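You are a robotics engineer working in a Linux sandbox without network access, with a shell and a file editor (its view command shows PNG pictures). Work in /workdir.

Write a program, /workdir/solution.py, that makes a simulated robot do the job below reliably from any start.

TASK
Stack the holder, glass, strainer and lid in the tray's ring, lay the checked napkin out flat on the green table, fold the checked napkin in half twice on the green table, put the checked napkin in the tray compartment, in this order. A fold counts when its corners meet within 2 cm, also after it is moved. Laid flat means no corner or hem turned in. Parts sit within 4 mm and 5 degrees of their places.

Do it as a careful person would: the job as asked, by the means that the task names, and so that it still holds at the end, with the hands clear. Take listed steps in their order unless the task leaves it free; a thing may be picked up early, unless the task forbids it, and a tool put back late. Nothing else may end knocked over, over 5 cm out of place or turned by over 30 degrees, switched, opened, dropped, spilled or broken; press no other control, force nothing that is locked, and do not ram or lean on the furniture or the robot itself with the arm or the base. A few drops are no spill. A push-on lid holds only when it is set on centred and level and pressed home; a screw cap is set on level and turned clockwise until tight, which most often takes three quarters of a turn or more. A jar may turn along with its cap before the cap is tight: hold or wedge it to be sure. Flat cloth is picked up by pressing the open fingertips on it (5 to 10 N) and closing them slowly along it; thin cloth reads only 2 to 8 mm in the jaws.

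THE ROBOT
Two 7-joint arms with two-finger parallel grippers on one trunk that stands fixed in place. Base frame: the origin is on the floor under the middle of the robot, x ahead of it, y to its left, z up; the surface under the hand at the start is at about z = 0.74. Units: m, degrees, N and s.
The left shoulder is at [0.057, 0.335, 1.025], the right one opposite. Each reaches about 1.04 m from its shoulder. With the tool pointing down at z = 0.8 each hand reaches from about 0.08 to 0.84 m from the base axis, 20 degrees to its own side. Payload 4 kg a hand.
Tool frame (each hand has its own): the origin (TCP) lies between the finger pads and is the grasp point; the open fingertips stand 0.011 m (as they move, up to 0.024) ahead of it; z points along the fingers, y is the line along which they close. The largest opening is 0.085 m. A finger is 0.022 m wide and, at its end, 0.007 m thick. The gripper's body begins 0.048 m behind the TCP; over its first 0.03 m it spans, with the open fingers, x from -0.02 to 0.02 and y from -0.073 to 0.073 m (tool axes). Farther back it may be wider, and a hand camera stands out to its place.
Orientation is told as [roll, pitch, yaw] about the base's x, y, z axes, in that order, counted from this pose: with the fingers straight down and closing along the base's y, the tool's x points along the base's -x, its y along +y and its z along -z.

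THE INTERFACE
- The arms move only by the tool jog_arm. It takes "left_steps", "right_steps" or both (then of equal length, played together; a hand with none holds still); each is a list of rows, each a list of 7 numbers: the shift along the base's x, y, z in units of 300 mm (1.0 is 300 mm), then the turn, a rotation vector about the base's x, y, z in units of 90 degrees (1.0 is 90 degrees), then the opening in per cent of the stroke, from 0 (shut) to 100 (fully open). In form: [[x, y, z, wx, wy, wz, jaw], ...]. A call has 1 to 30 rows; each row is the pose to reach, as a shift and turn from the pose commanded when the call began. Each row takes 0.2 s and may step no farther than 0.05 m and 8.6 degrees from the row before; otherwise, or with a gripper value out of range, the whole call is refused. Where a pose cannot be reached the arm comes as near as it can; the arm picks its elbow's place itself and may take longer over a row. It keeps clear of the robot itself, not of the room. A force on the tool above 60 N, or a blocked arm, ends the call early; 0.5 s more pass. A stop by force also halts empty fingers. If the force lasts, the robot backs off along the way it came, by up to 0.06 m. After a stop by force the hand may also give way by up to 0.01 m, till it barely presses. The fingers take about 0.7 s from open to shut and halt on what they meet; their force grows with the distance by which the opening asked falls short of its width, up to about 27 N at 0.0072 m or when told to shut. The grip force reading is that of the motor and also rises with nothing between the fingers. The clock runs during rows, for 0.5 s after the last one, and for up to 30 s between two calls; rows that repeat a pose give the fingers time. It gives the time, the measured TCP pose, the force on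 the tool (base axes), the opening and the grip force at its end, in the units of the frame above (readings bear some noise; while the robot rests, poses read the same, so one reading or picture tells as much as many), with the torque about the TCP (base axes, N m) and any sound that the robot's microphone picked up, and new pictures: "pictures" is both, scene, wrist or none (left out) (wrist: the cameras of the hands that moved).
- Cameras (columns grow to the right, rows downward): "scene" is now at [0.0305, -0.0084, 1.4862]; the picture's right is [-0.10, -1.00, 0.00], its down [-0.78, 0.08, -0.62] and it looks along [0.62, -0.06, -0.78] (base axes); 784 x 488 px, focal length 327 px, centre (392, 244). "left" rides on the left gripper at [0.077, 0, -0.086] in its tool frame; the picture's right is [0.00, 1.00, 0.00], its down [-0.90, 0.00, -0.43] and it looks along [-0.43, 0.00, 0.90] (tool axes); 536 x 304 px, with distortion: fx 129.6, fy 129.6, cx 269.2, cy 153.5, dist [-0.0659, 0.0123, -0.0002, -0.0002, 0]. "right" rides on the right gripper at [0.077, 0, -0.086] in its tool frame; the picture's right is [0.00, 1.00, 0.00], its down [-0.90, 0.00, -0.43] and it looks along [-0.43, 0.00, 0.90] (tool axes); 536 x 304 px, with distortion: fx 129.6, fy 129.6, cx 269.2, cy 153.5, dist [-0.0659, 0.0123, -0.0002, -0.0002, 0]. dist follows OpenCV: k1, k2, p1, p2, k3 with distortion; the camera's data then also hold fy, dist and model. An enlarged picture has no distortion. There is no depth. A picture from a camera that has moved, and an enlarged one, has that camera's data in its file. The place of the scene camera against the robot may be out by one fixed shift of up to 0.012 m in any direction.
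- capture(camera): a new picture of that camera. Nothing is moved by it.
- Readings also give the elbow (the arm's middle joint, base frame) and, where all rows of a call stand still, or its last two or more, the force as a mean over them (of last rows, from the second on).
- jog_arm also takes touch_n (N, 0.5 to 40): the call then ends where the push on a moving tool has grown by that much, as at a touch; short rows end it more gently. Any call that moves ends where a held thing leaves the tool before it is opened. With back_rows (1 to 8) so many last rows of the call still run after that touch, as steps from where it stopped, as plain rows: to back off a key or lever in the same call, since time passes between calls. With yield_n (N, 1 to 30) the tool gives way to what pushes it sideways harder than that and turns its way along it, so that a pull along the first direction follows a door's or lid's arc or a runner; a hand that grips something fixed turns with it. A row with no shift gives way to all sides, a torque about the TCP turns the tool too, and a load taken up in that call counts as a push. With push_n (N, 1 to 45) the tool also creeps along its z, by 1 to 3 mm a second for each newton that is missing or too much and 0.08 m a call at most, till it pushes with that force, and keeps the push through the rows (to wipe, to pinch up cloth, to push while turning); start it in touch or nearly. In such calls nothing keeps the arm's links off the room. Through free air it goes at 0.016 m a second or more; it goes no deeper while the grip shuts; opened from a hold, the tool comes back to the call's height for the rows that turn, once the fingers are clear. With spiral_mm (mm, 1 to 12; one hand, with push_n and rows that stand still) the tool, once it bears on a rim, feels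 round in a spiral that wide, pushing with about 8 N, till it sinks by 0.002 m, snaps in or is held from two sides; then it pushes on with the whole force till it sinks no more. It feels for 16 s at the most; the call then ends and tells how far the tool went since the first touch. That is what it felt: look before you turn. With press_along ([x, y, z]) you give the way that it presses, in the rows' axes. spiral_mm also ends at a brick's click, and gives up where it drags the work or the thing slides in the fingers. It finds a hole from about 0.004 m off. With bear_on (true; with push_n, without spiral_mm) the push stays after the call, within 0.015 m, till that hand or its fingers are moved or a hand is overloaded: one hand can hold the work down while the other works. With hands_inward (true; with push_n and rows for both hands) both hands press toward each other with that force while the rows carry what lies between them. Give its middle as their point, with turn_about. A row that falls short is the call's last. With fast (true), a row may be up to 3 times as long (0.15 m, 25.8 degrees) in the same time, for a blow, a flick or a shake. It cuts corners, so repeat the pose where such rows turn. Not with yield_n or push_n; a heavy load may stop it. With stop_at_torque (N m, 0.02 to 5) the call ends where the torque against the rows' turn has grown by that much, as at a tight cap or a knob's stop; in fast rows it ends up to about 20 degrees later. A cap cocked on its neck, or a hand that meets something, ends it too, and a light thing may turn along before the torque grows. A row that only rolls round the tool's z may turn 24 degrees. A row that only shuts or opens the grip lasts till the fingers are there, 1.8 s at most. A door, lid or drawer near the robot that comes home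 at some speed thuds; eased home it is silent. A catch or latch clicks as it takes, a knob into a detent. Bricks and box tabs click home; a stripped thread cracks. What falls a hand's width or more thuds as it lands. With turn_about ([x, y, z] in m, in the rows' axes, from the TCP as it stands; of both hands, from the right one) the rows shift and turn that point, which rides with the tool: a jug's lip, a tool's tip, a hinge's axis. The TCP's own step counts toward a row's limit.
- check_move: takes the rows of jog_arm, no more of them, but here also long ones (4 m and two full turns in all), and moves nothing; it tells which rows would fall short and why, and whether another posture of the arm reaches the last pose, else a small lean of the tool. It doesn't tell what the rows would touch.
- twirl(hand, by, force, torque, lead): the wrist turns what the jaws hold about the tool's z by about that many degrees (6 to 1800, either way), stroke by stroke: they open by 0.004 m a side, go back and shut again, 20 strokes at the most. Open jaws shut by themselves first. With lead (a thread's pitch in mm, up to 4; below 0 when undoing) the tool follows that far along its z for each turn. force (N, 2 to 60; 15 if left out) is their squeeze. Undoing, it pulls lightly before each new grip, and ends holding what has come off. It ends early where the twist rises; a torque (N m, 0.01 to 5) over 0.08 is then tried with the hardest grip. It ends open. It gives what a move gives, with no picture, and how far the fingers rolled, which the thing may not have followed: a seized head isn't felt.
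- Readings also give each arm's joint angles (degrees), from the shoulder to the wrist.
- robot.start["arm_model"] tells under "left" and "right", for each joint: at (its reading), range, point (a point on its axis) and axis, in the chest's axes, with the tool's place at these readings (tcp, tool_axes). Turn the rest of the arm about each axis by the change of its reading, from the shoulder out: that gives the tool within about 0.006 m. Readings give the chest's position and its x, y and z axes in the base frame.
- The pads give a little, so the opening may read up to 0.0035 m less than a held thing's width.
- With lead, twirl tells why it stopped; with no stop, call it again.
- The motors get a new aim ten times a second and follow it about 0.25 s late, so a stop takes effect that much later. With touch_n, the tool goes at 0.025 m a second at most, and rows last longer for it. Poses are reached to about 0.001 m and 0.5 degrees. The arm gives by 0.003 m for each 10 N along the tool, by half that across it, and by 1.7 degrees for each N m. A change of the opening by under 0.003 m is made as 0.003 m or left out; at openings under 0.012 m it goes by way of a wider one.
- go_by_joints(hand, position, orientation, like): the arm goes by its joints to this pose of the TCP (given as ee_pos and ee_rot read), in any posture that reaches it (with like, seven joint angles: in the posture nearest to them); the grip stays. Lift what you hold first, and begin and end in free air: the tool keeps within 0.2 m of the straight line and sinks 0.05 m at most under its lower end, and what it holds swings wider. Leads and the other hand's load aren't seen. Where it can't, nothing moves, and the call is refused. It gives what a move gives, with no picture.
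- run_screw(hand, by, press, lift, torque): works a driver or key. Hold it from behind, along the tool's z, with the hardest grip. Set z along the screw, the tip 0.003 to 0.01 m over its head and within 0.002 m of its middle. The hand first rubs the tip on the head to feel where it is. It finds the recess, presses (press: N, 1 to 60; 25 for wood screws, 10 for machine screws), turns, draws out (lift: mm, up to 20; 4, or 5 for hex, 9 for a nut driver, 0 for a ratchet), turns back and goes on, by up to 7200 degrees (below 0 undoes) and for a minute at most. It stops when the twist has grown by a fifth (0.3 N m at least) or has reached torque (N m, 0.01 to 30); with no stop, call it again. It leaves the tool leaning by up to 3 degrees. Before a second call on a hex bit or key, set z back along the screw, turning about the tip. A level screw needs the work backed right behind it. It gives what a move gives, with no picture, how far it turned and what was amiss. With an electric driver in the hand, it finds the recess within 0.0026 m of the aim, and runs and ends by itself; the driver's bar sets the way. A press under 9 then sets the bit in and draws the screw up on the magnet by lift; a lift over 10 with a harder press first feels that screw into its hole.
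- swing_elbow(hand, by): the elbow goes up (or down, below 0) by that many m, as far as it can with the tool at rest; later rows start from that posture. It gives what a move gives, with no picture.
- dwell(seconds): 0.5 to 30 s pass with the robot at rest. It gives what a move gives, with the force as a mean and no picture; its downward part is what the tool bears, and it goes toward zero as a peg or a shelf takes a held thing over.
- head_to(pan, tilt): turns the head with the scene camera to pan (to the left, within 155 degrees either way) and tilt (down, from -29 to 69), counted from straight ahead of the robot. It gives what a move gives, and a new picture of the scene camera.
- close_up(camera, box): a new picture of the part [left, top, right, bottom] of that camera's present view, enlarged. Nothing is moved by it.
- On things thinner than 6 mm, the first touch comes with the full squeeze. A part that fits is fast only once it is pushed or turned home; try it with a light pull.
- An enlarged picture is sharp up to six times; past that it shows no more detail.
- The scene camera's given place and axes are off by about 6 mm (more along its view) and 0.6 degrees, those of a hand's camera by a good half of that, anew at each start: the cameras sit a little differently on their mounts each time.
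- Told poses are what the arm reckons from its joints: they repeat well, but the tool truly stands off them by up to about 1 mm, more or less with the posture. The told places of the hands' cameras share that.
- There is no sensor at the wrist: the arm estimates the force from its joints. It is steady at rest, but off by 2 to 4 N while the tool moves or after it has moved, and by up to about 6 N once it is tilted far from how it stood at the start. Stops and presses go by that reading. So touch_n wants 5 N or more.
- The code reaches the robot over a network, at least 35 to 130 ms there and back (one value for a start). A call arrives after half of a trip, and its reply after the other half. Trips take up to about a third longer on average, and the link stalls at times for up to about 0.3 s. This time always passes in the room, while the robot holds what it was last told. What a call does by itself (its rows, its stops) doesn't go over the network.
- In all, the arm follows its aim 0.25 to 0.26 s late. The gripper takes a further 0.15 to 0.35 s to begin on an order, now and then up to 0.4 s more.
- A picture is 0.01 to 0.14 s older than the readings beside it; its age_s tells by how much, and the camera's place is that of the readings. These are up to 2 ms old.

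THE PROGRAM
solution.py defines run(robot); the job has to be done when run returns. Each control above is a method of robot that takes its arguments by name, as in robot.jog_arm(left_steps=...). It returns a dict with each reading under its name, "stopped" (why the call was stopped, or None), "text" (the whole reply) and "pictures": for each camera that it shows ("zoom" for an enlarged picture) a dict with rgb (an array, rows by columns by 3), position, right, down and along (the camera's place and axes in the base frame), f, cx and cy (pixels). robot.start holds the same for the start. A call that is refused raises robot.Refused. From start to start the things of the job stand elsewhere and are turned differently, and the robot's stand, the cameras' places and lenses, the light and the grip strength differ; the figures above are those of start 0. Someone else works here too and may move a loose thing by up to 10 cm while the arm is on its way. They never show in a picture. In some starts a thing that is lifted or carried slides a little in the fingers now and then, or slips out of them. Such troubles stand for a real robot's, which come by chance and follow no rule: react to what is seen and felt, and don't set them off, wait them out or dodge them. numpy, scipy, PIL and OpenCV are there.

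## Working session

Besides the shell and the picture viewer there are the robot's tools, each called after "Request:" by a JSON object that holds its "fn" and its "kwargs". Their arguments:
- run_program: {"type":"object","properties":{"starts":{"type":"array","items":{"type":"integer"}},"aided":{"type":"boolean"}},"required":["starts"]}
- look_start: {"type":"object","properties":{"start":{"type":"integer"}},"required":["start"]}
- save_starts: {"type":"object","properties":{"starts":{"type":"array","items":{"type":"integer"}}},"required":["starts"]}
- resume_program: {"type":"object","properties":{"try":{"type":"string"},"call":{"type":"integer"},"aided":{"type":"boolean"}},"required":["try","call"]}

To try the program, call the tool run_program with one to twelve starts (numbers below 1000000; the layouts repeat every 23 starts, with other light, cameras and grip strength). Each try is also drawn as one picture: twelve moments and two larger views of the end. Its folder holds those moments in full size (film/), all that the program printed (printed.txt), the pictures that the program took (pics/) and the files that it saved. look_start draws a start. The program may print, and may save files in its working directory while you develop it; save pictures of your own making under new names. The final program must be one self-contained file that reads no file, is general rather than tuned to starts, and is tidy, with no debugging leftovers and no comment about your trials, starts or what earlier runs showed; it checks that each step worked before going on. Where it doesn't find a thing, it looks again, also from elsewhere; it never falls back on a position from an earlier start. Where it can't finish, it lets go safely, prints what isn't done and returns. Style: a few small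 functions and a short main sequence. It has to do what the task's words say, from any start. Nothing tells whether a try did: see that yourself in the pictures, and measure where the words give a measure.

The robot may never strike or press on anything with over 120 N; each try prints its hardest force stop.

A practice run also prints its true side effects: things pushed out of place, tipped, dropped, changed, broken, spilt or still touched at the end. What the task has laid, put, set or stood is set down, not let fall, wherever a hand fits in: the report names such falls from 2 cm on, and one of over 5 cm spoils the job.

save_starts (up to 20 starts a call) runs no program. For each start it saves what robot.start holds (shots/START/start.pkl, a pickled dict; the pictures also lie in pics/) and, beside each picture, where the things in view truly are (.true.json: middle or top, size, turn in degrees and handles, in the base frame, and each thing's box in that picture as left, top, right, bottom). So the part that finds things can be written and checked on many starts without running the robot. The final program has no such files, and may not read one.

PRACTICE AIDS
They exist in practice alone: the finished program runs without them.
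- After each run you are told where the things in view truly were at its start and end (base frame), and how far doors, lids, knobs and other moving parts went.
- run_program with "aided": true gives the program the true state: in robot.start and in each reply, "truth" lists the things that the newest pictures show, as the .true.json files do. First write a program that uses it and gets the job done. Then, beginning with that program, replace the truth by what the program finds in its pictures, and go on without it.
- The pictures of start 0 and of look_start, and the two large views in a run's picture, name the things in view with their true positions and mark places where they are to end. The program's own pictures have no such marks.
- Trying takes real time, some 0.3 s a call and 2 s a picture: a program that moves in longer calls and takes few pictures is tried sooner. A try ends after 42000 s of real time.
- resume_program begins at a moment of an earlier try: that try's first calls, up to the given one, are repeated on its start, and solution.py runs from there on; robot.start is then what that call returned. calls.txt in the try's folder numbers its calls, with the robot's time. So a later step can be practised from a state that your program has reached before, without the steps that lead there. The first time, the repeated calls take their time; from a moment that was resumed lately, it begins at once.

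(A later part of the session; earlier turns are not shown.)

View /tmp/a.png

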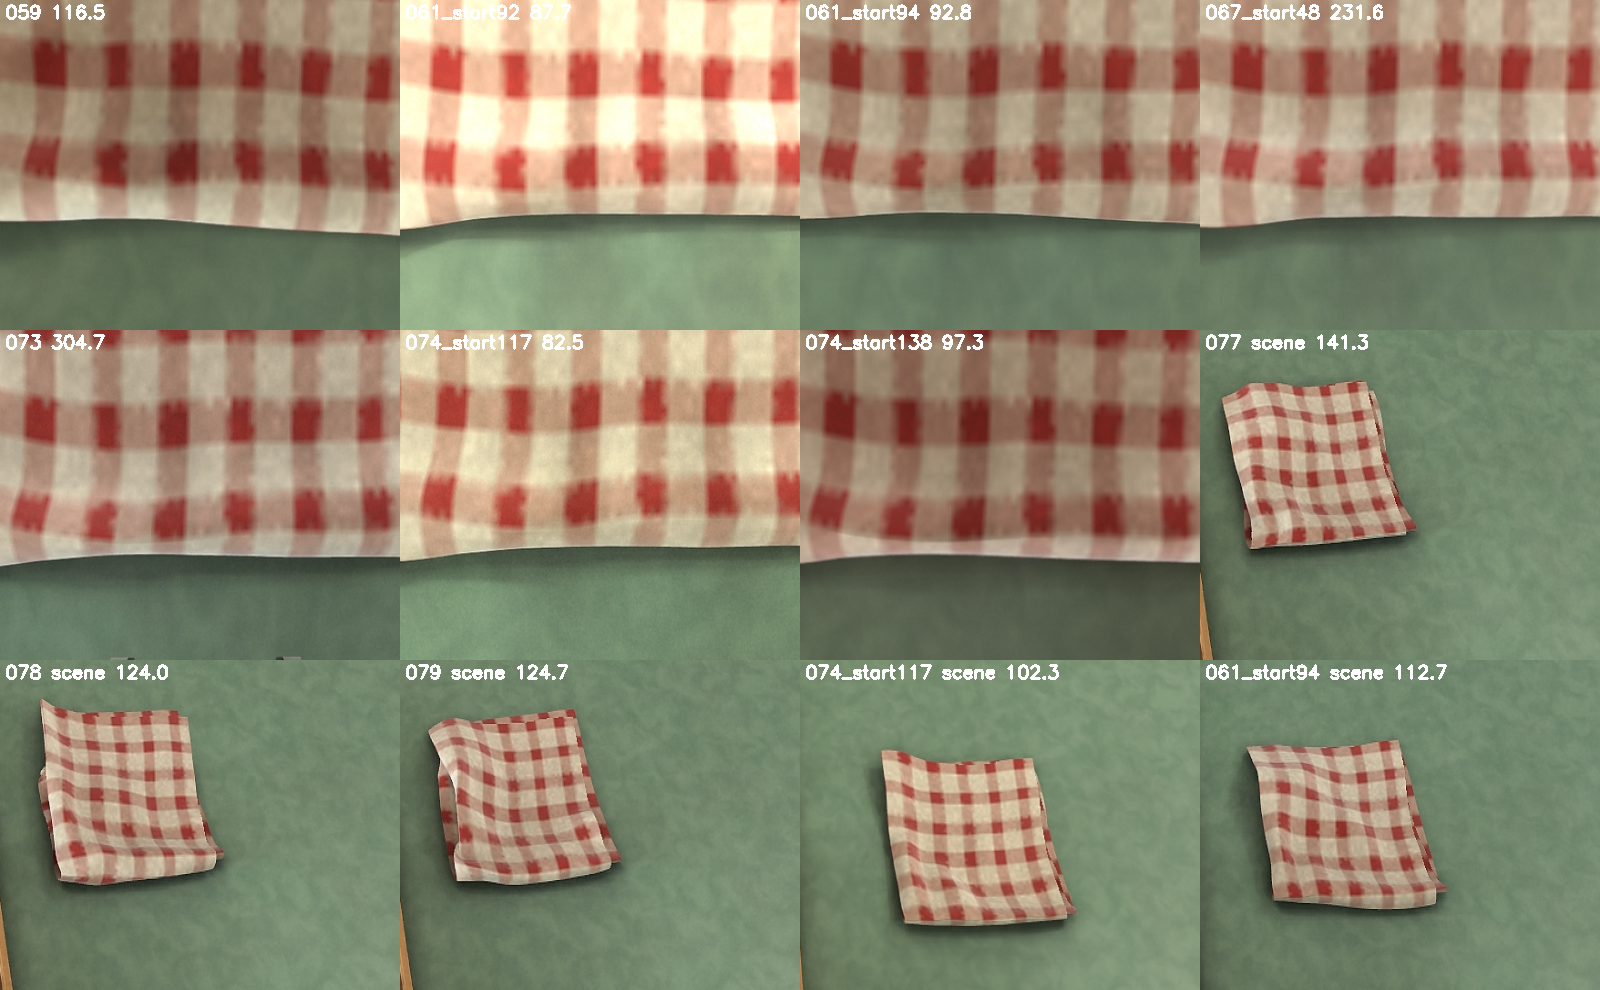

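```bash
cd /workdir/src; ls -la; cat ALL; wc -l *.py; ls ../runs | tail -20
```

```text
total 272
drwxr-xr-x 3 agent agent  4096 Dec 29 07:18 .
drwxr-xr-x 8 agent agent  4096 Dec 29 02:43 ..
-rw-r--r-- 1 agent agent    59 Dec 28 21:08 ALL
-rw-r--r-- 1 agent agent  9443 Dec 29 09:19 core.py
-rw-r--r-- 1 agent agent  9255 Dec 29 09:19 dbg.py
-rw-r--r-- 1 agent agent   941 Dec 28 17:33 dd.py
-rw-r--r-- 1 agent agent   797 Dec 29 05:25 ev.py
-rw-r--r-- 1 agent agent  4772 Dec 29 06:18 ev2.py
-rw-r--r-- 1 agent agent 15373 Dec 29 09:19 fold.py
-rw-r--r-- 1 agent agent  1263 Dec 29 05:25 lg.py
-rw-r--r-- 1 agent agent  1413 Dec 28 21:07 main.py
-rwxr-xr-x 1 agent agent   125 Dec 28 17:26 mk.sh
-rw-r--r-- 1 agent agent  3605 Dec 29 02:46 mock.py
-rw-r--r-- 1 agent agent   793 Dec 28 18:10 n7.py
-rw-r--r-- 1 agent agent   838 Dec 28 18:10 n8.py
-rw-r--r-- 1 agent agent  6539 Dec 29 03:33 napkin.py
drwxr-xr-x 2 agent agent  4096 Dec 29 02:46 old
-rw-r--r-- 1 agent agent 15248 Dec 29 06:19 parts.py
-rwxr-xr-x 1 agent agent   182 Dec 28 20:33 pp.sh
-rw-r--r-- 1 agent agent 14003 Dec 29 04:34 see.py
-rw-r--r-- 1 agent agent  1048 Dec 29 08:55 sheet.py
-rw-r--r-- 1 agent agent 19567 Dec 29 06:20 stack.py
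-rw-r--r-- 1 agent agent   827 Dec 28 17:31 t0.py
-rw-r--r-- 1 agent agent   860 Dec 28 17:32 t1.py
-rw-r--r-- 1 agent agent   836 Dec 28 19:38 t10.py
-rw-r--r-- 1 agent agent   562 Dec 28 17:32 t2.py
-rw-r--r-- 1 agent agent  2348 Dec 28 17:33 t3.py
-rw-r--r-- 1 agent agent  1452 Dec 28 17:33 t4.py
-rw-r--r-- 1 agent agent  1422 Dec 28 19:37 t5.py
-rw-r--r-- 1 agent agent   721 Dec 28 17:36 t6.py
-rw-r--r-- 1 agent agent   361 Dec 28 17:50 t7.py
-rw-r--r-- 1 agent agent  2255 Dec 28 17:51 t8.py
-rw-r--r-- 1 agent agent   887 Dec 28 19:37 t9.py
-rw-r--r-- 1 agent agent  2304 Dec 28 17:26 x1.py
-rw-r--r-- 1 agent agent   333 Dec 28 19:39 x2.py
-rw-r--r-- 1 agent agent   377 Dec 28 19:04 x3.py
-rw-r--r-- 1 agent agent   272 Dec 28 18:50 x4.py
-rw-r--r-- 1 agent agent  1002 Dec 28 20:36 x5.py
-rw-r--r-- 1 agent agent  1606 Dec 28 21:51 x6.py
-rw-r--r-- 1 agent agent   716 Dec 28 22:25 x7.py
-rw-r--r-- 1 agent agent  1254 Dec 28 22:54 x8.py
-rw-r--r-- 1 agent agent    72 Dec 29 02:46 x9.py
-rw-r--r-- 1 agent agent   219 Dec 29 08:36 xc.py
-rw-r--r-- 1 agent agent  1175 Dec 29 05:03 xd.py
-rw-r--r-- 1 agent agent   464 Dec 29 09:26 xe.py
-rw-r--r-- 1 agent agent 13817 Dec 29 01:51 xv.py
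core.py see.py parts.py stack.py napkin.py fold.py main.py
   236 core.py
   140 dbg.py
    16 dd.py
    11 ev.py
    68 ev2.py
   287 fold.py
    17 lg.py
    36 main.py
    43 mock.py
    13 n7.py
    12 n8.py
   130 napkin.py
   244 parts.py
   297 see.py
    17 sheet.py
   371 stack.py
    17 t0.py
    15 t1.py
    10 t10.py
    10 t2.py
    33 t3.py
    19 t4.py
    20 t5.py
    12 t6.py
     7 t7.py
    33 t8.py
    13 t9.py
    37 x1.py
     9 x2.py
     8 x3.py
     7 x4.py
    12 x5.py
    20 x6.py
    12 x7.py
    15 x8.py
     2 x9.py
     3 xc.py
    17 xd.py
     8 xe.py
   153 xv.py
  2430 total
065_start119
065_start121
066_start119
066_start121
067_start108
067_start48
068_start108
069_start108
070_start108
071_start108
072_start108
073_start108
074_start117
074_start138
074_start139
075_start138
076_start138
077_start138
078_start138
079_start138
```

```bash
cd /workdir/src; cat fold.py
```

```text
# ---------------------------------------------------------------- handling the napkin

HOVER = 0.92
NEAR, FAR = (0, 1), (3, 2)
SPLAY = (14, -12)
TRAIL = 0.12
HANG = 0.175
FIRM = 15
# How hanging cloth is laid down: distance still to go, height, and share of the hands' roll.
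LANDING = np.array([(0.22, HANG, 0), (0.185, 0.14, 0.3), (0.11, 0.08, 0.75), (0.04, 0.038, 1), (0, 0.023, 1)])


def parked(tray):
    """Where the hands wait, out of the scene camera's way to the right of the tray."""
    return {"left": (np.array([tray[0] - 0.1, max(0.1, tray[1]), 0.96]), tool(-255)),
            "right": (np.array([tray[0] - 0.085, min(-0.45, tray[1] - 0.54), 0.96]), tool(-255))}


def touching(point, axes, jaw, height):
    """The pose that has the fingertips' lowest edge at this height over point."""
    edge = fingertips(jaw / 100 * STROKE) * axes[:, 2] - 0.011 * np.clip(axes[2, 0] / 0.04, -1, 1) * axes[:, 0]
    edge -= 0.007 * np.clip(axes[2, 1] / 0.1, -1, 1) * axes[:, 1]
    return level(point) + UP * height - edge, axes, jaw


def abreast(points, pitches):
    """Holds (point, axes) for two hands that stand side by side and close across the line between them."""
    way = points[1] - points[0]
    return {h: (p, within_reach(h, p + 0.045 * UP, tool(heading(way) - 180, pitch), -leftward(way)))
            for h, p, pitch in zip(HANDS, points, pitches)}


def towing(start, ahead, end):
    """Points on a smooth way from start to end, each with the heading of a napkin that trails behind it."""
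    t = np.linspace(0, 1, 200)[:, None]
    lead = min(0.1, (end[1] - start[1]) / 3)
    out, bend = start + lead * ahead, np.array([end[0] - lead / 2, start[1] + lead, 0])
    points = level((1 - t) ** 3 * start + 3 * t * (1 - t) ** 2 * out + 3 * t ** 2 * (1 - t) * bend + t ** 3 * end)
    way = [(points[0], heading(ahead))]
    for before, point in zip(points, points[1:]):
        ahead = unit(point - before + TRAIL * ahead)
        if norm(point - way[-1][0]) > 0.016:
            way.append((point, heading(ahead)))
    return way + [(points[-1], heading(ahead))]


class Folder:
    """Spreads, folds and puts away the napkin with both hands."""

    def __init__(self, arms, eyes, tray):
        self.arms, self.eyes, self.tray = arms, eyes, tray
        self.park = parked(tray)
        self.stand_back()
        self.front = table_front(eyes.look("scene"), tray)
        self.left = min(on_tray(tray, TRAY_SIZE * [i, j, 0] / 2)[1] for i in (-1, 1) for j in (-1, 1))
        self.middle = np.array([self.front + 0.21, self.left - 0.21, CLOTH])
        self.napkin = self.marks = self.pitches = None

    def tips(self, hand):
        position, axes = self.arms.pose(hand)
        return position + TIP * axes[:, 2]

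    def stand_back(self):
        """Takes both hands up and out of the scene camera's way."""
        arms = self.arms
        arms.go({h: [aloft(h, self.tips(h), arms.pose(h)[1], HOVER)] for h in HANDS if self.tips(h)[2] < HOVER - 0.01})
        if not all(arms.arrived(h, *self.park[h]) for h in HANDS):
            arms.travel(self.park)

    def look(self):
        """Finds the napkin; if need be in a wider view, and with the hands farther aside."""
        for aside in (0, 0.14):
            self.park = {h: (p + [0, side * aside, 0], axes) for side, (h, (p, axes)) in zip((1, -1), self.park.items())}
            self.stand_back()
            for half in (0.22, 0.34, 0.5):
                self.napkin = spot_napkin(self.eyes.look("scene", self.middle, half), self.middle[2])
                if self.napkin:
                    return self.napkin
        raise Trouble("the napkin is not to be seen")

    def hover(self, holds, jaw, height):
        """Brings the fingertips to this height over the holds."""
        if max(norm(level(self.tips(h) - point)) for h, (point, _) in holds.items()) > 0.08:
            self.arms.travel({h: aloft(h, *hold, HOVER) for h, hold in holds.items()}, jaw=jaw)
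            self.arms.raise_elbows()
        self.arms.go({h: [touching(*hold, jaw, height)] for h, hold in holds.items()})

    def press_on(self, holds, jaw, force):
        """Sets the fingertips on the cloth; gives the options that keep them pressed there, or None if it was moved."""
        self.hover(holds, jaw, 0.785)
        if not self.napkin.still_in(self.eyes.look("scene", self.napkin.centre, 0.22)):
            return None
        offset = max(0.0, *(self.arms.state[h + "_force"][2] for h in holds))
        self.arms.go({h: [touching(*hold, jaw, TABLE + 0.004)] for h, hold in holds.items()}, step=0.021)
        return dict(push_n=force + offset, press_along=[0, 0, -1])

    def drag(self, pair, depth, goal):
        """Presses shut fingertips on the cloth this deep inside two corners and slides them to goal(corners, k)."""
        for _ in range(3):
            corners = self.look().corners
            starts, ends = [inset(corners, k, depth) for k in pair], [goal(corners, k) for k in pair]
            yaw = np.clip(heading(starts[1] - starts[0]), -115, -65) - 180
            close = min(norm(starts[1] - starts[0]), norm(ends[1] - ends[0])) < 0.22
            holds = {}
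            for h, a, b, pitch in zip(HANDS, starts, ends, (18, -12) if close else (6, -6)):
                farthest = max(a, b, key=lambda p: norm(p - SHOULDER[h]))
                holds[h] = a, within_reach(h, farthest + 0.04 * UP, tool(yaw, pitch))
            pressing = self.press_on(holds, 0, 6)
            if pressing:
                self.arms.go({h: [()] * 3 for h in HANDS}, **pressing)
                self.arms.go({h: [(self.arms.pose(h)[0] + level(b - a),)] for h, a, b in zip(HANDS, starts, ends)},
                             step=0.015, **pressing)
                return

    def lay_flat(self):
        """Pulls the corners out into a square beside the tray. A push inward first rolls out what is tucked under."""
        deep, wide = SIDE + 0.015, SIDE + 0.004
        square = np.array([[0, 0, 0], [0, -wide, 0], [deep, -wide, 0], [deep, 0, 0]]) + [self.front + 0.025, self.left - 0.038, CLOTH]
        self.drag(NEAR, 0.02, lambda corners, k: inset(square, k, 0.02))
        for pair in (FAR, NEAR, FAR, NEAR, FAR):
            self.drag(pair, 0.045, lambda corners, k: inset(corners, k, 0.07))
            self.drag(pair, 0.02, lambda corners, k: inset(square, k, 0.02))
            if self.look().flat():
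                self.marks = self.napkin.middle_mark(1), self.napkin.middle_mark(0)
                return
        raise Trouble("the napkin does not lie flat")

    def pinch(self, holds, jaw, toward=np.zeros(3)):
        """Gathers a ridge of cloth in each hand; tells whether all hold some. The hands can follow one finger."""
        arms = self.arms
        pressing = self.press_on(holds, jaw, 8)
        if not pressing:
            return False
        for stage in ((jaw, *range(jaw, 25, -8), 26), (18, 18)):
            paths = {h: [] for h in holds}
            for h, (_, axes) in holds.items():
                tip = arms.pose(h)[0] + axes[:, 2] * fingertips(arms.jaw[h] / 100 * STROKE)
                for k, narrower in enumerate(stage):
                    # A row without a shift would wait for the fingers.
                    nudge = 0.001 * level(axes[:, 0]) * (k % 2 == 0)
                    follow = toward * (arms.jaw[h] - narrower) / 200 * STROKE
                    paths[h].append((tip + nudge + follow - axes[:, 2] * fingertips(narrower / 100 * STROKE), axes, narrower))
            with suppress(Slipped):
                arms.go(paths, **pressing)
        with suppress(Slipped):
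            arms.go({h: [(arms.pose(h)[0] + 0.003 * UP,), (None, None, 0)] for h in holds})
        for _ in range(3):
            with suppress(Slipped):
                arms.go({h: [(None, None, 4), (None, None, 0)] for h in holds if arms.state[h + "_gripper_force"] < FIRM})
        if min(arms.width(h) for h in holds) > 0.0008:
            return True
        self.let_go(np.zeros(3), holds)
        return False

    def swing(self, stations, pull=0.0):
        """Carries the held edge through stations of (middle, height, heading, left roll, right roll)."""
        half = (norm(level(self.tips("right") - self.tips("left"))) + pull) / 2
        paths = {h: [] for h in HANDS}
        for middle, height, way, *rolls in stations:
            for h, side, pitch, roll in zip(HANDS, (-1, 1), self.pitches, rolls):
                axes = turn(towards(way), roll) @ tool(way - 180, pitch)
                paths[h].append(aloft(h, middle + side * half * towards(way), axes, TABLE + height))
        if not self.arms.follow(paths, 0.035):
            raise Trouble("the hands cannot carry the napkin all the way")

    def held_edge(self):
        left, right = self.tips("left"), self.tips("right")
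        return (left + right) / 2, heading(right - left)

    def let_go(self, ahead, hands=HANDS):
        """Opens the fingers, keeping the one over the cloth where it is, and draws them off."""
        paths = {}
        for hand in hands:
            position, axes = self.arms.pose(hand)
            paths[hand] = [(position + ahead * jaw / 200 * STROKE + 0.001 * k * UP, None, jaw) for k, jaw in enumerate((15, 30, 30, 30), 1)]
            paths[hand].append(aloft(hand, self.tips(hand) + 0.04 * ahead, axes, self.tips(hand)[2] + 0.035))
        self.arms.go(paths)

    def sight(self, ends, mark, jaw):
        """Measures both ends of a fold line with the hands' cameras; None if the cloth does not end there."""
        way = unit(ends[1] - ends[0])
        self.hover(abreast([end - 0.035 * way for end in ends], SPLAY), jaw, 0.81)
        found = []
        for hand, end, inward in zip(HANDS, ends, (way, -way)):
            view = self.eyes.look(hand, end + 0.015 * inward, 0.05)
            found.append(cloth_edge(view, end + leftward(way) * way_to_mark(view, end, leftward(way), inward, mark), inward))
        return None if any(end is None for end in found) else found

    def take_across(self, ends, mark, insets, pitches, jaw):
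        """Pinches both ends of a fold line and lifts them until the two halves hang; tells whether that worked."""
        ends = self.sight(ends, mark, jaw)
        if ends is None:
            return False
        way = unit(ends[1] - ends[0])
        if not self.pinch(abreast((ends[0] + insets[0] * way, ends[1] - insets[1] * way), pitches), jaw):
            return False
        self.pitches = pitches
        middle, way = self.held_edge()
        self.swing([(middle, height, way, 0, 0) for height in (0.03, HANG)], pull=0.003)
        return True

    def lay_down(self, end, way, ahead, first, last):
        """Trails the hanging cloth onto the table while the hands roll over, so that it leaves the fingers nearly straight."""
        self.swing([(end - back * ahead, height, way, *np.add(first, share * np.subtract(last, first)))
                    for back, height, share in LANDING])
        self.let_go(ahead)

    def check_size(self, share, what):
        if abs(self.look().share / share - 1) > 0.12:
            raise Trouble(f"{what} has not come out even")

    def fold_once(self):
        """Lifts the middle line and lays the hanging halves down with the crease towards the tray.

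        The half that comes to lie below is left a little longer, so that the next pinch takes both layers.
        """
        for _ in range(3):
            mark = self.marks[0] - 0.0025 / CHECK
            left, right = self.napkin.halfway(3, -mark), self.napkin.halfway(1, mark)
            if self.take_across(self.napkin.span(left, unit(right - left)), mark, (0.006, 0.022), (14, 14), 42):
                break
            self.lay_flat()
        else:
            raise Trouble("the fingers do not get hold of the napkin")
        middle, way = self.held_edge()
        end = np.array([self.front + 0.02 + SIDE / 2, min(self.left - 0.13, -0.19), TABLE])
        self.swing([((middle + end - LANDING[0, 0] * towards(90)) / 2, HANG, way / 2, -25, -5)])
        self.lay_down(end, 0, towards(90), (-45, -10), (-52, -43))
        self.check_size(1 / 2, "the first fold")

    def fold_again(self):
        """Lifts the middle of the folded strip and lays its halves down with the crease towards the robot."""
        for _ in range(3):
            napkin, mark = self.napkin, self.marks[1] - 0.001 / CHECK
            ends = napkin.span(napkin.halfway(1, mark), -leftward(unit(napkin.corners[3] - napkin.corners[0])))
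            if self.take_across(ends, mark, (0.002, 0.0035), SPLAY, 50):
                break
            self.look()
        else:
            raise Trouble("the fingers do not get hold of the napkin")
        # The upper half tends to stray towards the first crease; a slant in the way makes up for that.
        self.lay_down(np.array([0.56, self.held_edge()[0][1] + 0.03, TABLE]), -90, towards(170), (25, 25), (43, 43))
        self.check_size(1 / 4, "the second fold")

    def scoop(self, ahead):
        """Takes the middle of the crease that faces about this way with the left hand; gives the way it truly faces."""
        for _ in range(3):
            corners = self.napkin.corners
            ahead = max(-leftward(unit(np.roll(corners, -1, 0) - corners)), key=lambda outward: outward @ ahead)
            edge, axes = self.napkin.span(self.napkin.centre, ahead)[1], tool(heading(ahead) + 90)
            axes = within_reach("left", edge + 0.04 * UP, axes, ahead)
            self.hover({"left": (edge, axes)}, 50, 0.81)
            edge = cloth_edge(self.eyes.look("left", edge, 0.05), edge, -ahead)
            if edge is not None and self.pinch({"left": (edge + 0.003 * ahead, axes)}, 50, -ahead):
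                return ahead
            self.look()
        raise Trouble("the fingers do not get hold of the folded napkin")

    def tow(self, ahead):
        """Draws the napkin over the table and the tray's rim. It stays low, as its halves would shift if it hung."""
        end = on_tray(self.tray, COMPARTMENT + [-0.018, 0.068, 0])
        places = [self.left - 0.12, self.left - 0.07, self.left - 0.03, self.left + 0.05, end[1] - 0.04, end[1]]
        path = []
        for k, (point, way) in enumerate(towing(self.tips("left"), ahead, end)):
            axes = turn(towards(way + 90), np.interp(k, [0, 2, 9], [0, 10, 20])) @ tool(way + 90)
            path.append(aloft("left", point, axes, TABLE + np.interp(point[1], places, [0.012, 0.04, 0.06, 0.06, 0.035, 0.018])))
        if not self.arms.follow({"left": path}, 0.03):
            raise Trouble("the hand cannot draw the napkin all the way")
        self.let_go(towards(90), ["left"])

    def put_away(self):
        ahead = towards(180)
        for _ in range(3):
            try:
                self.tow(self.scoop(ahead))
                break
            except Slipped:
                ahead = towards(yaw_of(self.arms.pose("left")[1]) - 90)
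                self.let_go(ahead, ["left"])
                self.look()
        self.middle = on_tray(self.tray, COMPARTMENT + 0.012 * UP)
        self.park["left"] = self.middle + [-0.05, 0.3, 0.22], tool(-255)
        corners = (self.look().corners - self.middle) @ turn(UP, self.tray[2])
        if (np.abs(corners) > COMPARTMENT_SIZE / 2).any() or abs(4 * self.napkin.share - 1) > 0.2:
            raise Trouble("the napkin does not lie folded in the compartment")
```

```bash
cd /workdir/src; cat core.py; cat napkin.py
```

```text
from collections import namedtuple
from contextlib import suppress
from itertools import cycle, product

import cv2
import numpy as np
from scipy.ndimage import gaussian_filter1d
from scipy.optimize import least_squares
from scipy.spatial.transform import Rotation

HANDS = ("left", "right")
UP = np.array([0.0, 0.0, 1.0])
TABLE = 0.74
STROKE = 0.085
WRIST = 0.3095
SHOULDER = {"left": np.array([0.057, 0.335, 1.025]), "right": np.array([0.057, -0.335, 1.025])}
FINGERS_DOWN = np.diag([-1.0, 1.0, -1.0])


class Trouble(Exception):
    """A step did not work out."""


class Slipped(Trouble):
    """What a hand held has left it."""


# ---------------------------------------------------------------- geometry

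def norm(v):
    return np.linalg.norm(v, axis=-1)


def unit(v):
    v = np.asarray(v, float)
    return v / (norm(v)[..., None] + 1e-12)


def level(v):
    return np.asarray(v, float) * [1, 1, 0]


def heading(v):
    return np.degrees(np.arctan2(v[1], v[0]))


def towards(degrees):
    return np.array([np.cos(np.radians(degrees)), np.sin(np.radians(degrees)), 0.0])


def leftward(way):
    return np.cross(UP, way)


def turn(axis, degrees):
    return Rotation.from_rotvec(unit(axis) * np.radians(degrees)).as_matrix()


def angle(a, b):
    return np.degrees(np.arccos(np.clip(unit(a) @ unit(b), -1, 1)))


def tool(yaw, pitch=0.0):
    """Tool axes: fingers down, turned by yaw, leaning to the camera's side by pitch."""
    return turn(UP, yaw) @ FINGERS_DOWN @ turn([0, 1, 0], pitch)


def bearing(hand, point):
    return heading(point - SHOULDER[hand])


def wrap(degrees):
    return (degrees + 180) % 360 - 180


def align(a, b):
    """The smallest turn that takes direction a to direction b."""
    return turn(np.cross(a, b), angle(a, b))


def yaw_of(axes):
    return heading(-(align(axes[:, 2], -UP) @ axes)[:, 0])


def twist(hand, position, axes):
    """About how far the last joint stands from the middle of its range."""
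    return wrap(bearing(hand, position) - 180 - yaw_of(axes))


def stretch(hand, position, axes):
    """Distance from shoulder to wrist."""
    return norm(position - WRIST * axes[:, 2] - SHOULDER[hand])


def reachable(hand, position, axes):
    return 0.255 < stretch(hand, position, axes) < 0.712 and abs(twist(hand, position, axes)) < 150


def fingertips(width):
    """How far the fingertips stand ahead of the TCP at this opening."""
    return 0.0245 - 0.0135 * (width / STROKE) ** 2.2


TIP = fingertips(0)


def within_reach(hand, tip, axes, hinge=None):
    """These axes, leaning from or to the shoulder as far as it takes to get the shut fingertips to tip."""
    hinge = -leftward(level(tip - SHOULDER[hand])) if hinge is None else hinge
    for lean in sorted(range(-20, 56), key=abs):
        leaning = turn(hinge, lean) @ axes
        if 0.275 < stretch(hand, tip - TIP * leaning[:, 2], leaning) < 0.703:
            return leaning
    return axes


def aloft(hand, point, axes, height):
    """The pose that has the fingertips at this height over point."""
    tip = level(point) + UP * height
    axes = within_reach(hand, tip, axes)
    return tip - TIP * axes[:, 2], axes


# ---------------------------------------------------------------- arms

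class Arms:
    """Moves the hands along straight lines and keeps the newest readings."""

    def __init__(self, robot):
        self.robot = robot
        self.state = robot.start
        self.jaw = {h: min(100.0, 100 * self.width(h) / STROKE) for h in HANDS}

    def pose(self, hand):
        axes = Rotation.from_euler("xyz", self.state[hand + "_ee_rot"], degrees=True).as_matrix()
        return np.array(self.state[hand + "_ee_pos"], float), axes @ FINGERS_DOWN

    def width(self, hand):
        return self.state[hand + "_gripper_width"]

    def wait(self, seconds):
        self.state = self.robot.dwell(seconds=seconds)

    def rows(self, paths, step, swing):
        """Cuts paths of (position, axes, jaw) into rows; None keeps a value."""
        now = {h: (*self.pose(h), self.jaw[h]) for h in paths}
        rows = {h: [] for h in paths}
        for points in zip(*paths.values()):
            goal = {h: [old if new is None else new for old, new in zip(now[h], (*p, None, None, None))]
                    for h, p in zip(paths, points)}
            spin = {h: Rotation.from_matrix(goal[h][1] @ now[h][1].T).as_rotvec() for h in paths}
            need = max(max(norm(goal[h][0] - now[h][0]) / step, np.degrees(norm(spin[h])) / swing) for h in paths)
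            count = max(1, int(np.ceil(need - 1e-6)))
            for h in paths:
                (p, axes, jaw), (p1, _, jaw1) = now[h], goal[h]
                rows[h] += [(p + t * (p1 - p), Rotation.from_rotvec(t * spin[h]).as_matrix() @ axes, jaw + t * (jaw1 - jaw))
                            for t in np.arange(1, count + 1) / count]
            now = goal
        return rows

    def go(self, paths, step=0.045, swing=8.0, **options):
        """Plays the paths of one or both hands together; tells why it stopped early, if it did."""
        rows = self.rows(paths, step, swing)
        while any(rows.values()):
            steps = {}
            for h in rows:
                p0, axes0 = self.pose(h)
                steps[h] = np.array([[*(p - p0) / 0.3, *Rotation.from_matrix(axes @ axes0.T).as_rotvec() / (np.pi / 2),
                                      np.clip(jaw, 0, 100)] for p, axes, jaw in rows[h][:30]])
            count = min(int(np.cumprod(norm(s[:, 3:6]) < 1.75).sum()) for s in steps.values())
            self.state = self.robot.jog_arm(**{h + "_steps": s[:count].tolist() for h, s in steps.items()}, **options)
            for h in rows:
                self.jaw[h] = rows[h][count - 1][2]
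                rows[h] = rows[h][count:]
            if "left the tool" in (self.state["stopped"] or ""):
                raise Slipped("what the hand held has slipped out")
            if self.state["stopped"] or "out of reach" in self.state["text"]:
                return self.state["stopped"] or "out of reach"
        return None

    def follow(self, paths, step):
        """Plays paths to their end, passing over rows that fall short; tells whether the hands got there."""
        rows = self.rows(paths, step, 8.0)
        while self.go(rows):
            nearest = sum(norm([row[0] for row in rows[h]] - self.pose(h)[0]) for h in rows).argmin()
            rows = {h: rows[h][nearest + 1:] for h in rows}
        return all(norm(self.pose(h)[0] - paths[h][-1][0]) < 0.02 for h in paths)

    def raise_elbows(self):
        """Sets elbows upright that have sunk towards the other arm."""
        for hand, side in zip(HANDS, (1, -1)):
            position, axes = self.pose(hand)
            outward = side * leftward(unit(level(position - WRIST * axes[:, 2] - SHOULDER[hand])))
            if (self.state[hand + "_elbow"] - SHOULDER[hand]) @ outward < -0.05:
                with suppress(self.robot.Refused):
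                    self.state = self.robot.swing_elbow(hand=hand, by=0.3)

    def move(self, hand, position=None, axes=None, jaw=None, **options):
        return self.go({hand: [(position, axes, jaw)]}, **options)

    def arrived(self, hand, position, axes):
        p, now = self.pose(hand)
        return norm(p - position) < 0.005 and Rotation.from_matrix(axes @ now.T).magnitude() < 0.05

    def route(self, hand, position, axes, jaw):
        """A straight path that turns the hand the way round that its last joint allows."""
        p0, axes0 = self.pose(hand)
        joint = self.state[hand + "_joint angles"][6] * (1 if hand == "left" else -1)
        twist0 = joint + wrap(twist(hand, p0, axes0) - joint)
        spin = wrap(bearing(hand, position) - bearing(hand, p0)) - twist(hand, position, axes) + twist0
        lean0, lean1 = (Rotation.from_matrix(align(-UP, a[:, 2])).as_rotvec() for a in (axes0, axes))
        count = int(max(norm(position - p0) / 0.044, (abs(spin) + np.degrees(norm(lean1 - lean0))) / 7.9)) + 1
        return [(p0 + t * (position - p0),
                 Rotation.from_rotvec(lean0 + t * (lean1 - lean0)).as_matrix() @ tool(yaw_of(axes0) + t * spin), jaw)
                for t in np.arange(1, count + 1) / count]

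    def travel(self, goals, jaw=None):
        """Takes hands through free air to their (position, axes)."""
        paths = {h: self.route(h, *goal, jaw) for h, goal in goals.items()}
        count = max(map(len, paths.values()))
        self.go({h: path + path[-1:] * (count - len(path)) for h, path in paths.items()})
        for hand, (position, axes) in goals.items():
            if not self.arrived(hand, position, axes):
                self.go({hand: self.route(hand, position, axes, jaw)})
            if not self.arrived(hand, position, axes):
                self.change_posture(hand, position, axes)

    def change_posture(self, hand, position, axes):
        side = 1 if hand == "left" else -1
        like = [-side * bearing(hand, position), 35, 0, 80, 0, 65, side * twist(hand, position, axes)]
        orientation = Rotation.from_matrix(axes @ FINGERS_DOWN).as_euler("xyz", degrees=True)
        try:
            self.state = self.robot.go_by_joints(hand=hand, position=position.tolist(),
                                                 orientation=orientation.tolist(), like=[float(q) for q in like])
        except self.robot.Refused:
            raise Trouble(f"the {hand} hand cannot get where it is needed") from None


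# ---------------------------------------------------------------- seeing the napkin

SIDE = 0.314
CHECK = 0.0291
CLOTH = TABLE + 0.001


class Napkin:
    """The napkin's outline, with its corners in the order near left, near right, far right, far left.

    Places on the cloth are counted in checks, with whole numbers on the red stripes.
    """

    def __init__(self, view, outline):
        self.view, self.outline = view, outline
        self.share = cv2.contourArea(np.float32(outline[:, :2])) / SIDE ** 2
        hull = outline[cv2.convexHull(np.float32(outline[:, :2]), returnPoints=False)[:, 0]]
        quads = [widest_quad(hull, start) for start in range(0, 90, 15)]
        corners = max(quads, key=lambda quad: cv2.contourArea(np.float32(quad[:, :2])))
        self.centre = corners.mean(0)
        diagonals = np.array([towards(135 + 90 * k) for k in range(4)])
        self.corners = max((np.roll(corners, k, 0) for k in range(4)),
                           key=lambda c: (unit(c - self.centre) * diagonals).sum() - 8 * max(0, 0.24 - norm(c[1] - c[2])))

    def span(self, point, way):
        """Where the line through point along way enters and leaves the cloth."""
        near = self.outline[np.abs((self.outline - point) @ leftward(way)) < 0.012]
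        along = (near - point) @ way
        middle = (along.min() + along.max()) / 2
        return point + way * np.median(along[along < middle]), point + way * np.median(along[along >= middle])

    def ruler(self, k):
        """Points along the side from corner k, and the count of checks at each."""
        a, b = self.corners[k], self.corners[(k + 1) % 4]
        way, t = unit(b - a), np.arange(0, norm(b - a), 0.001)
        points = a + t[:, None] * way
        red = stripes(self.view, points, leftward(way))
        wave = (red - red.mean()) * np.exp(-2j * np.pi * t / CHECK) * np.clip(np.minimum(t, t[-1] - t) / 0.008, 0, 1)
        return points, t / CHECK + np.unwrap(np.angle(gaussian_filter1d(wave, 20, mode="constant"))) / (2 * np.pi)

    def middle_mark(self, k):
        """Where between two stripes the middle of this side and of the opposite one falls."""
        marks = [sign * self.ruler(side)[1][[0, -1]].mean() for sign, side in ((1, k), (-1, (k + 2) % 4))]
        return np.angle(np.exp(2j * np.pi * np.array(marks)).sum()) / (2 * np.pi)

    def halfway(self, k, mark):
        """The point near the middle of the side from corner k where the checks show this mark."""
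        points, checks = self.ruler(k)
        return points[np.abs(checks - mark - np.round(checks[[0, -1]].mean() - mark)).argmin()]

    def sharpness(self, k):
        """How far corner k stands out from the hems beside it; a corner that is turned in is blunt."""
        near = self.outline[np.abs(norm(self.outline - self.corners[k]) - 0.014) < 0.002] - self.corners[k]
        inward = unit(inset(self.corners, k, 1) - self.corners[k])
        sides = [near[near @ leftward(inward) * sign > 0] @ inward for sign in (1, -1)]
        return np.mean([side.mean() if len(side) else 0 for side in sides])

    def flat(self):
        """Whether the whole area, all the checks along each hem and four sharp corners show."""
        return self.share > 0.955 and all(np.ptp(self.ruler(k)[1]) > 10.4 and self.sharpness(k) > 0.0072 for k in range(4))

    def still_in(self, view):
        """Whether a newer view shows no table where the cloth was."""
        inside = self.outline + 0.007 * unit(self.centre - self.outline)
        return np.mean(redness(view.sample(view.project(inside))) < 0.1) < 0.07


def inset(corners, k, depth):
    return corners[k] + depth * (unit(corners[(k + 1) % 4] - corners[k]) + unit(corners[k - 1] - corners[k]))


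def widest_quad(hull, start):
    """Four points of the hull, anticlockwise, that enclose as much as any near them."""
    quad = np.array([hull[(hull @ towards(start + 90 * k)).argmax()] for k in range(4)])
    for k in list(range(4)) * 3:
        quad[k] = hull[(hull @ leftward(quad[k - 1] - quad[(k + 1) % 4])).argmax()]
    return quad


def spot_napkin(view, z=CLOTH):
    """The patch of red checks, if all of it is in view."""
    red = redness(view.image)
    cloth = cv2.morphologyEx(np.uint8((red > 0.17) & (blueness(view.image) > -0.14)), cv2.MORPH_OPEN, np.ones((5, 5)))
    checks = np.uint8((red > 0.75) & (cloth > 0))
    count, labels = cv2.connectedComponents(cloth)
    votes = np.bincount(labels[checks > 0], minlength=count)
    if votes.max() < 150:
        return None
    patch = np.uint8(labels == votes.argmax())
    pixels = max(cv2.findContours(patch, cv2.RETR_EXTERNAL, cv2.CHAIN_APPROX_NONE)[0], key=len)[:, 0]
    outline = view.onto(pixels, z)
    unchecked = cv2.distanceTransform(1 - checks, cv2.DIST_L2, 3)[patch > 0].max() / view.scale(outline[0])
    if pixels.min() < 2 or (pixels.max(0) > np.array(patch.shape[::-1]) - 3).any() or unchecked > 0.05:
        return None
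    return Napkin(view, outline)


def stripes(view, points, aside):
    """How red the cloth is beside each point, over the width of one check."""
    band = points[:, None] + np.arange(0.01, 0.01 + CHECK, 0.002)[:, None] * aside
    return np.nan_to_num(redness(view.sample(view.project(band)))).mean(1)


def way_to_mark(view, point, way, aside, mark):
    """How far it is along way from point to the nearest place where the checks show this mark."""
    t = np.arange(-1, 1, 0.02)
    wave = stripes(view, point + CHECK * t[:, None] * way, aside) * (1 + np.cos(np.pi * t))
    return CHECK * np.angle((wave * np.exp(2j * np.pi * (t + mark))).sum()) / (2 * np.pi)


def cloth_edge(view, point, inward):
    """Where the cloth begins on the line through point; None if that is not near."""
    t = np.arange(-0.016, 0.0161, 0.0005)
    band = point + t[:, None, None] * inward + np.linspace(-0.018, 0.018, 13)[:, None] * leftward(inward)
    red = redness(view.sample(view.project(band)))
    table = np.median(red[:4])
    covered = (red > table + 0.13).mean(1)
    if not abs(table) < 0.12 or covered[:4].mean() > 0.2 or covered[-4:].mean() < 0.8:
        return None
    return point + inward * (t[-1] - 0.0005 * covered.sum())


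def table_front(view, tray):
    """The x of the table's near edge to the right of the tray."""
    grid = plan_grid(0.002, TABLE, (0.15, tray[1] - 0.5), (tray[0], tray[1] - 0.15))
    green = np.abs(redness(view.sample(view.project(grid)))) < 0.12
    solid = cv2.erode(np.uint8(green), np.ones((9, 1)), anchor=(0, 0)).mean(1) > 0.3
    return grid[solid.argmax(), 0, 0]
```

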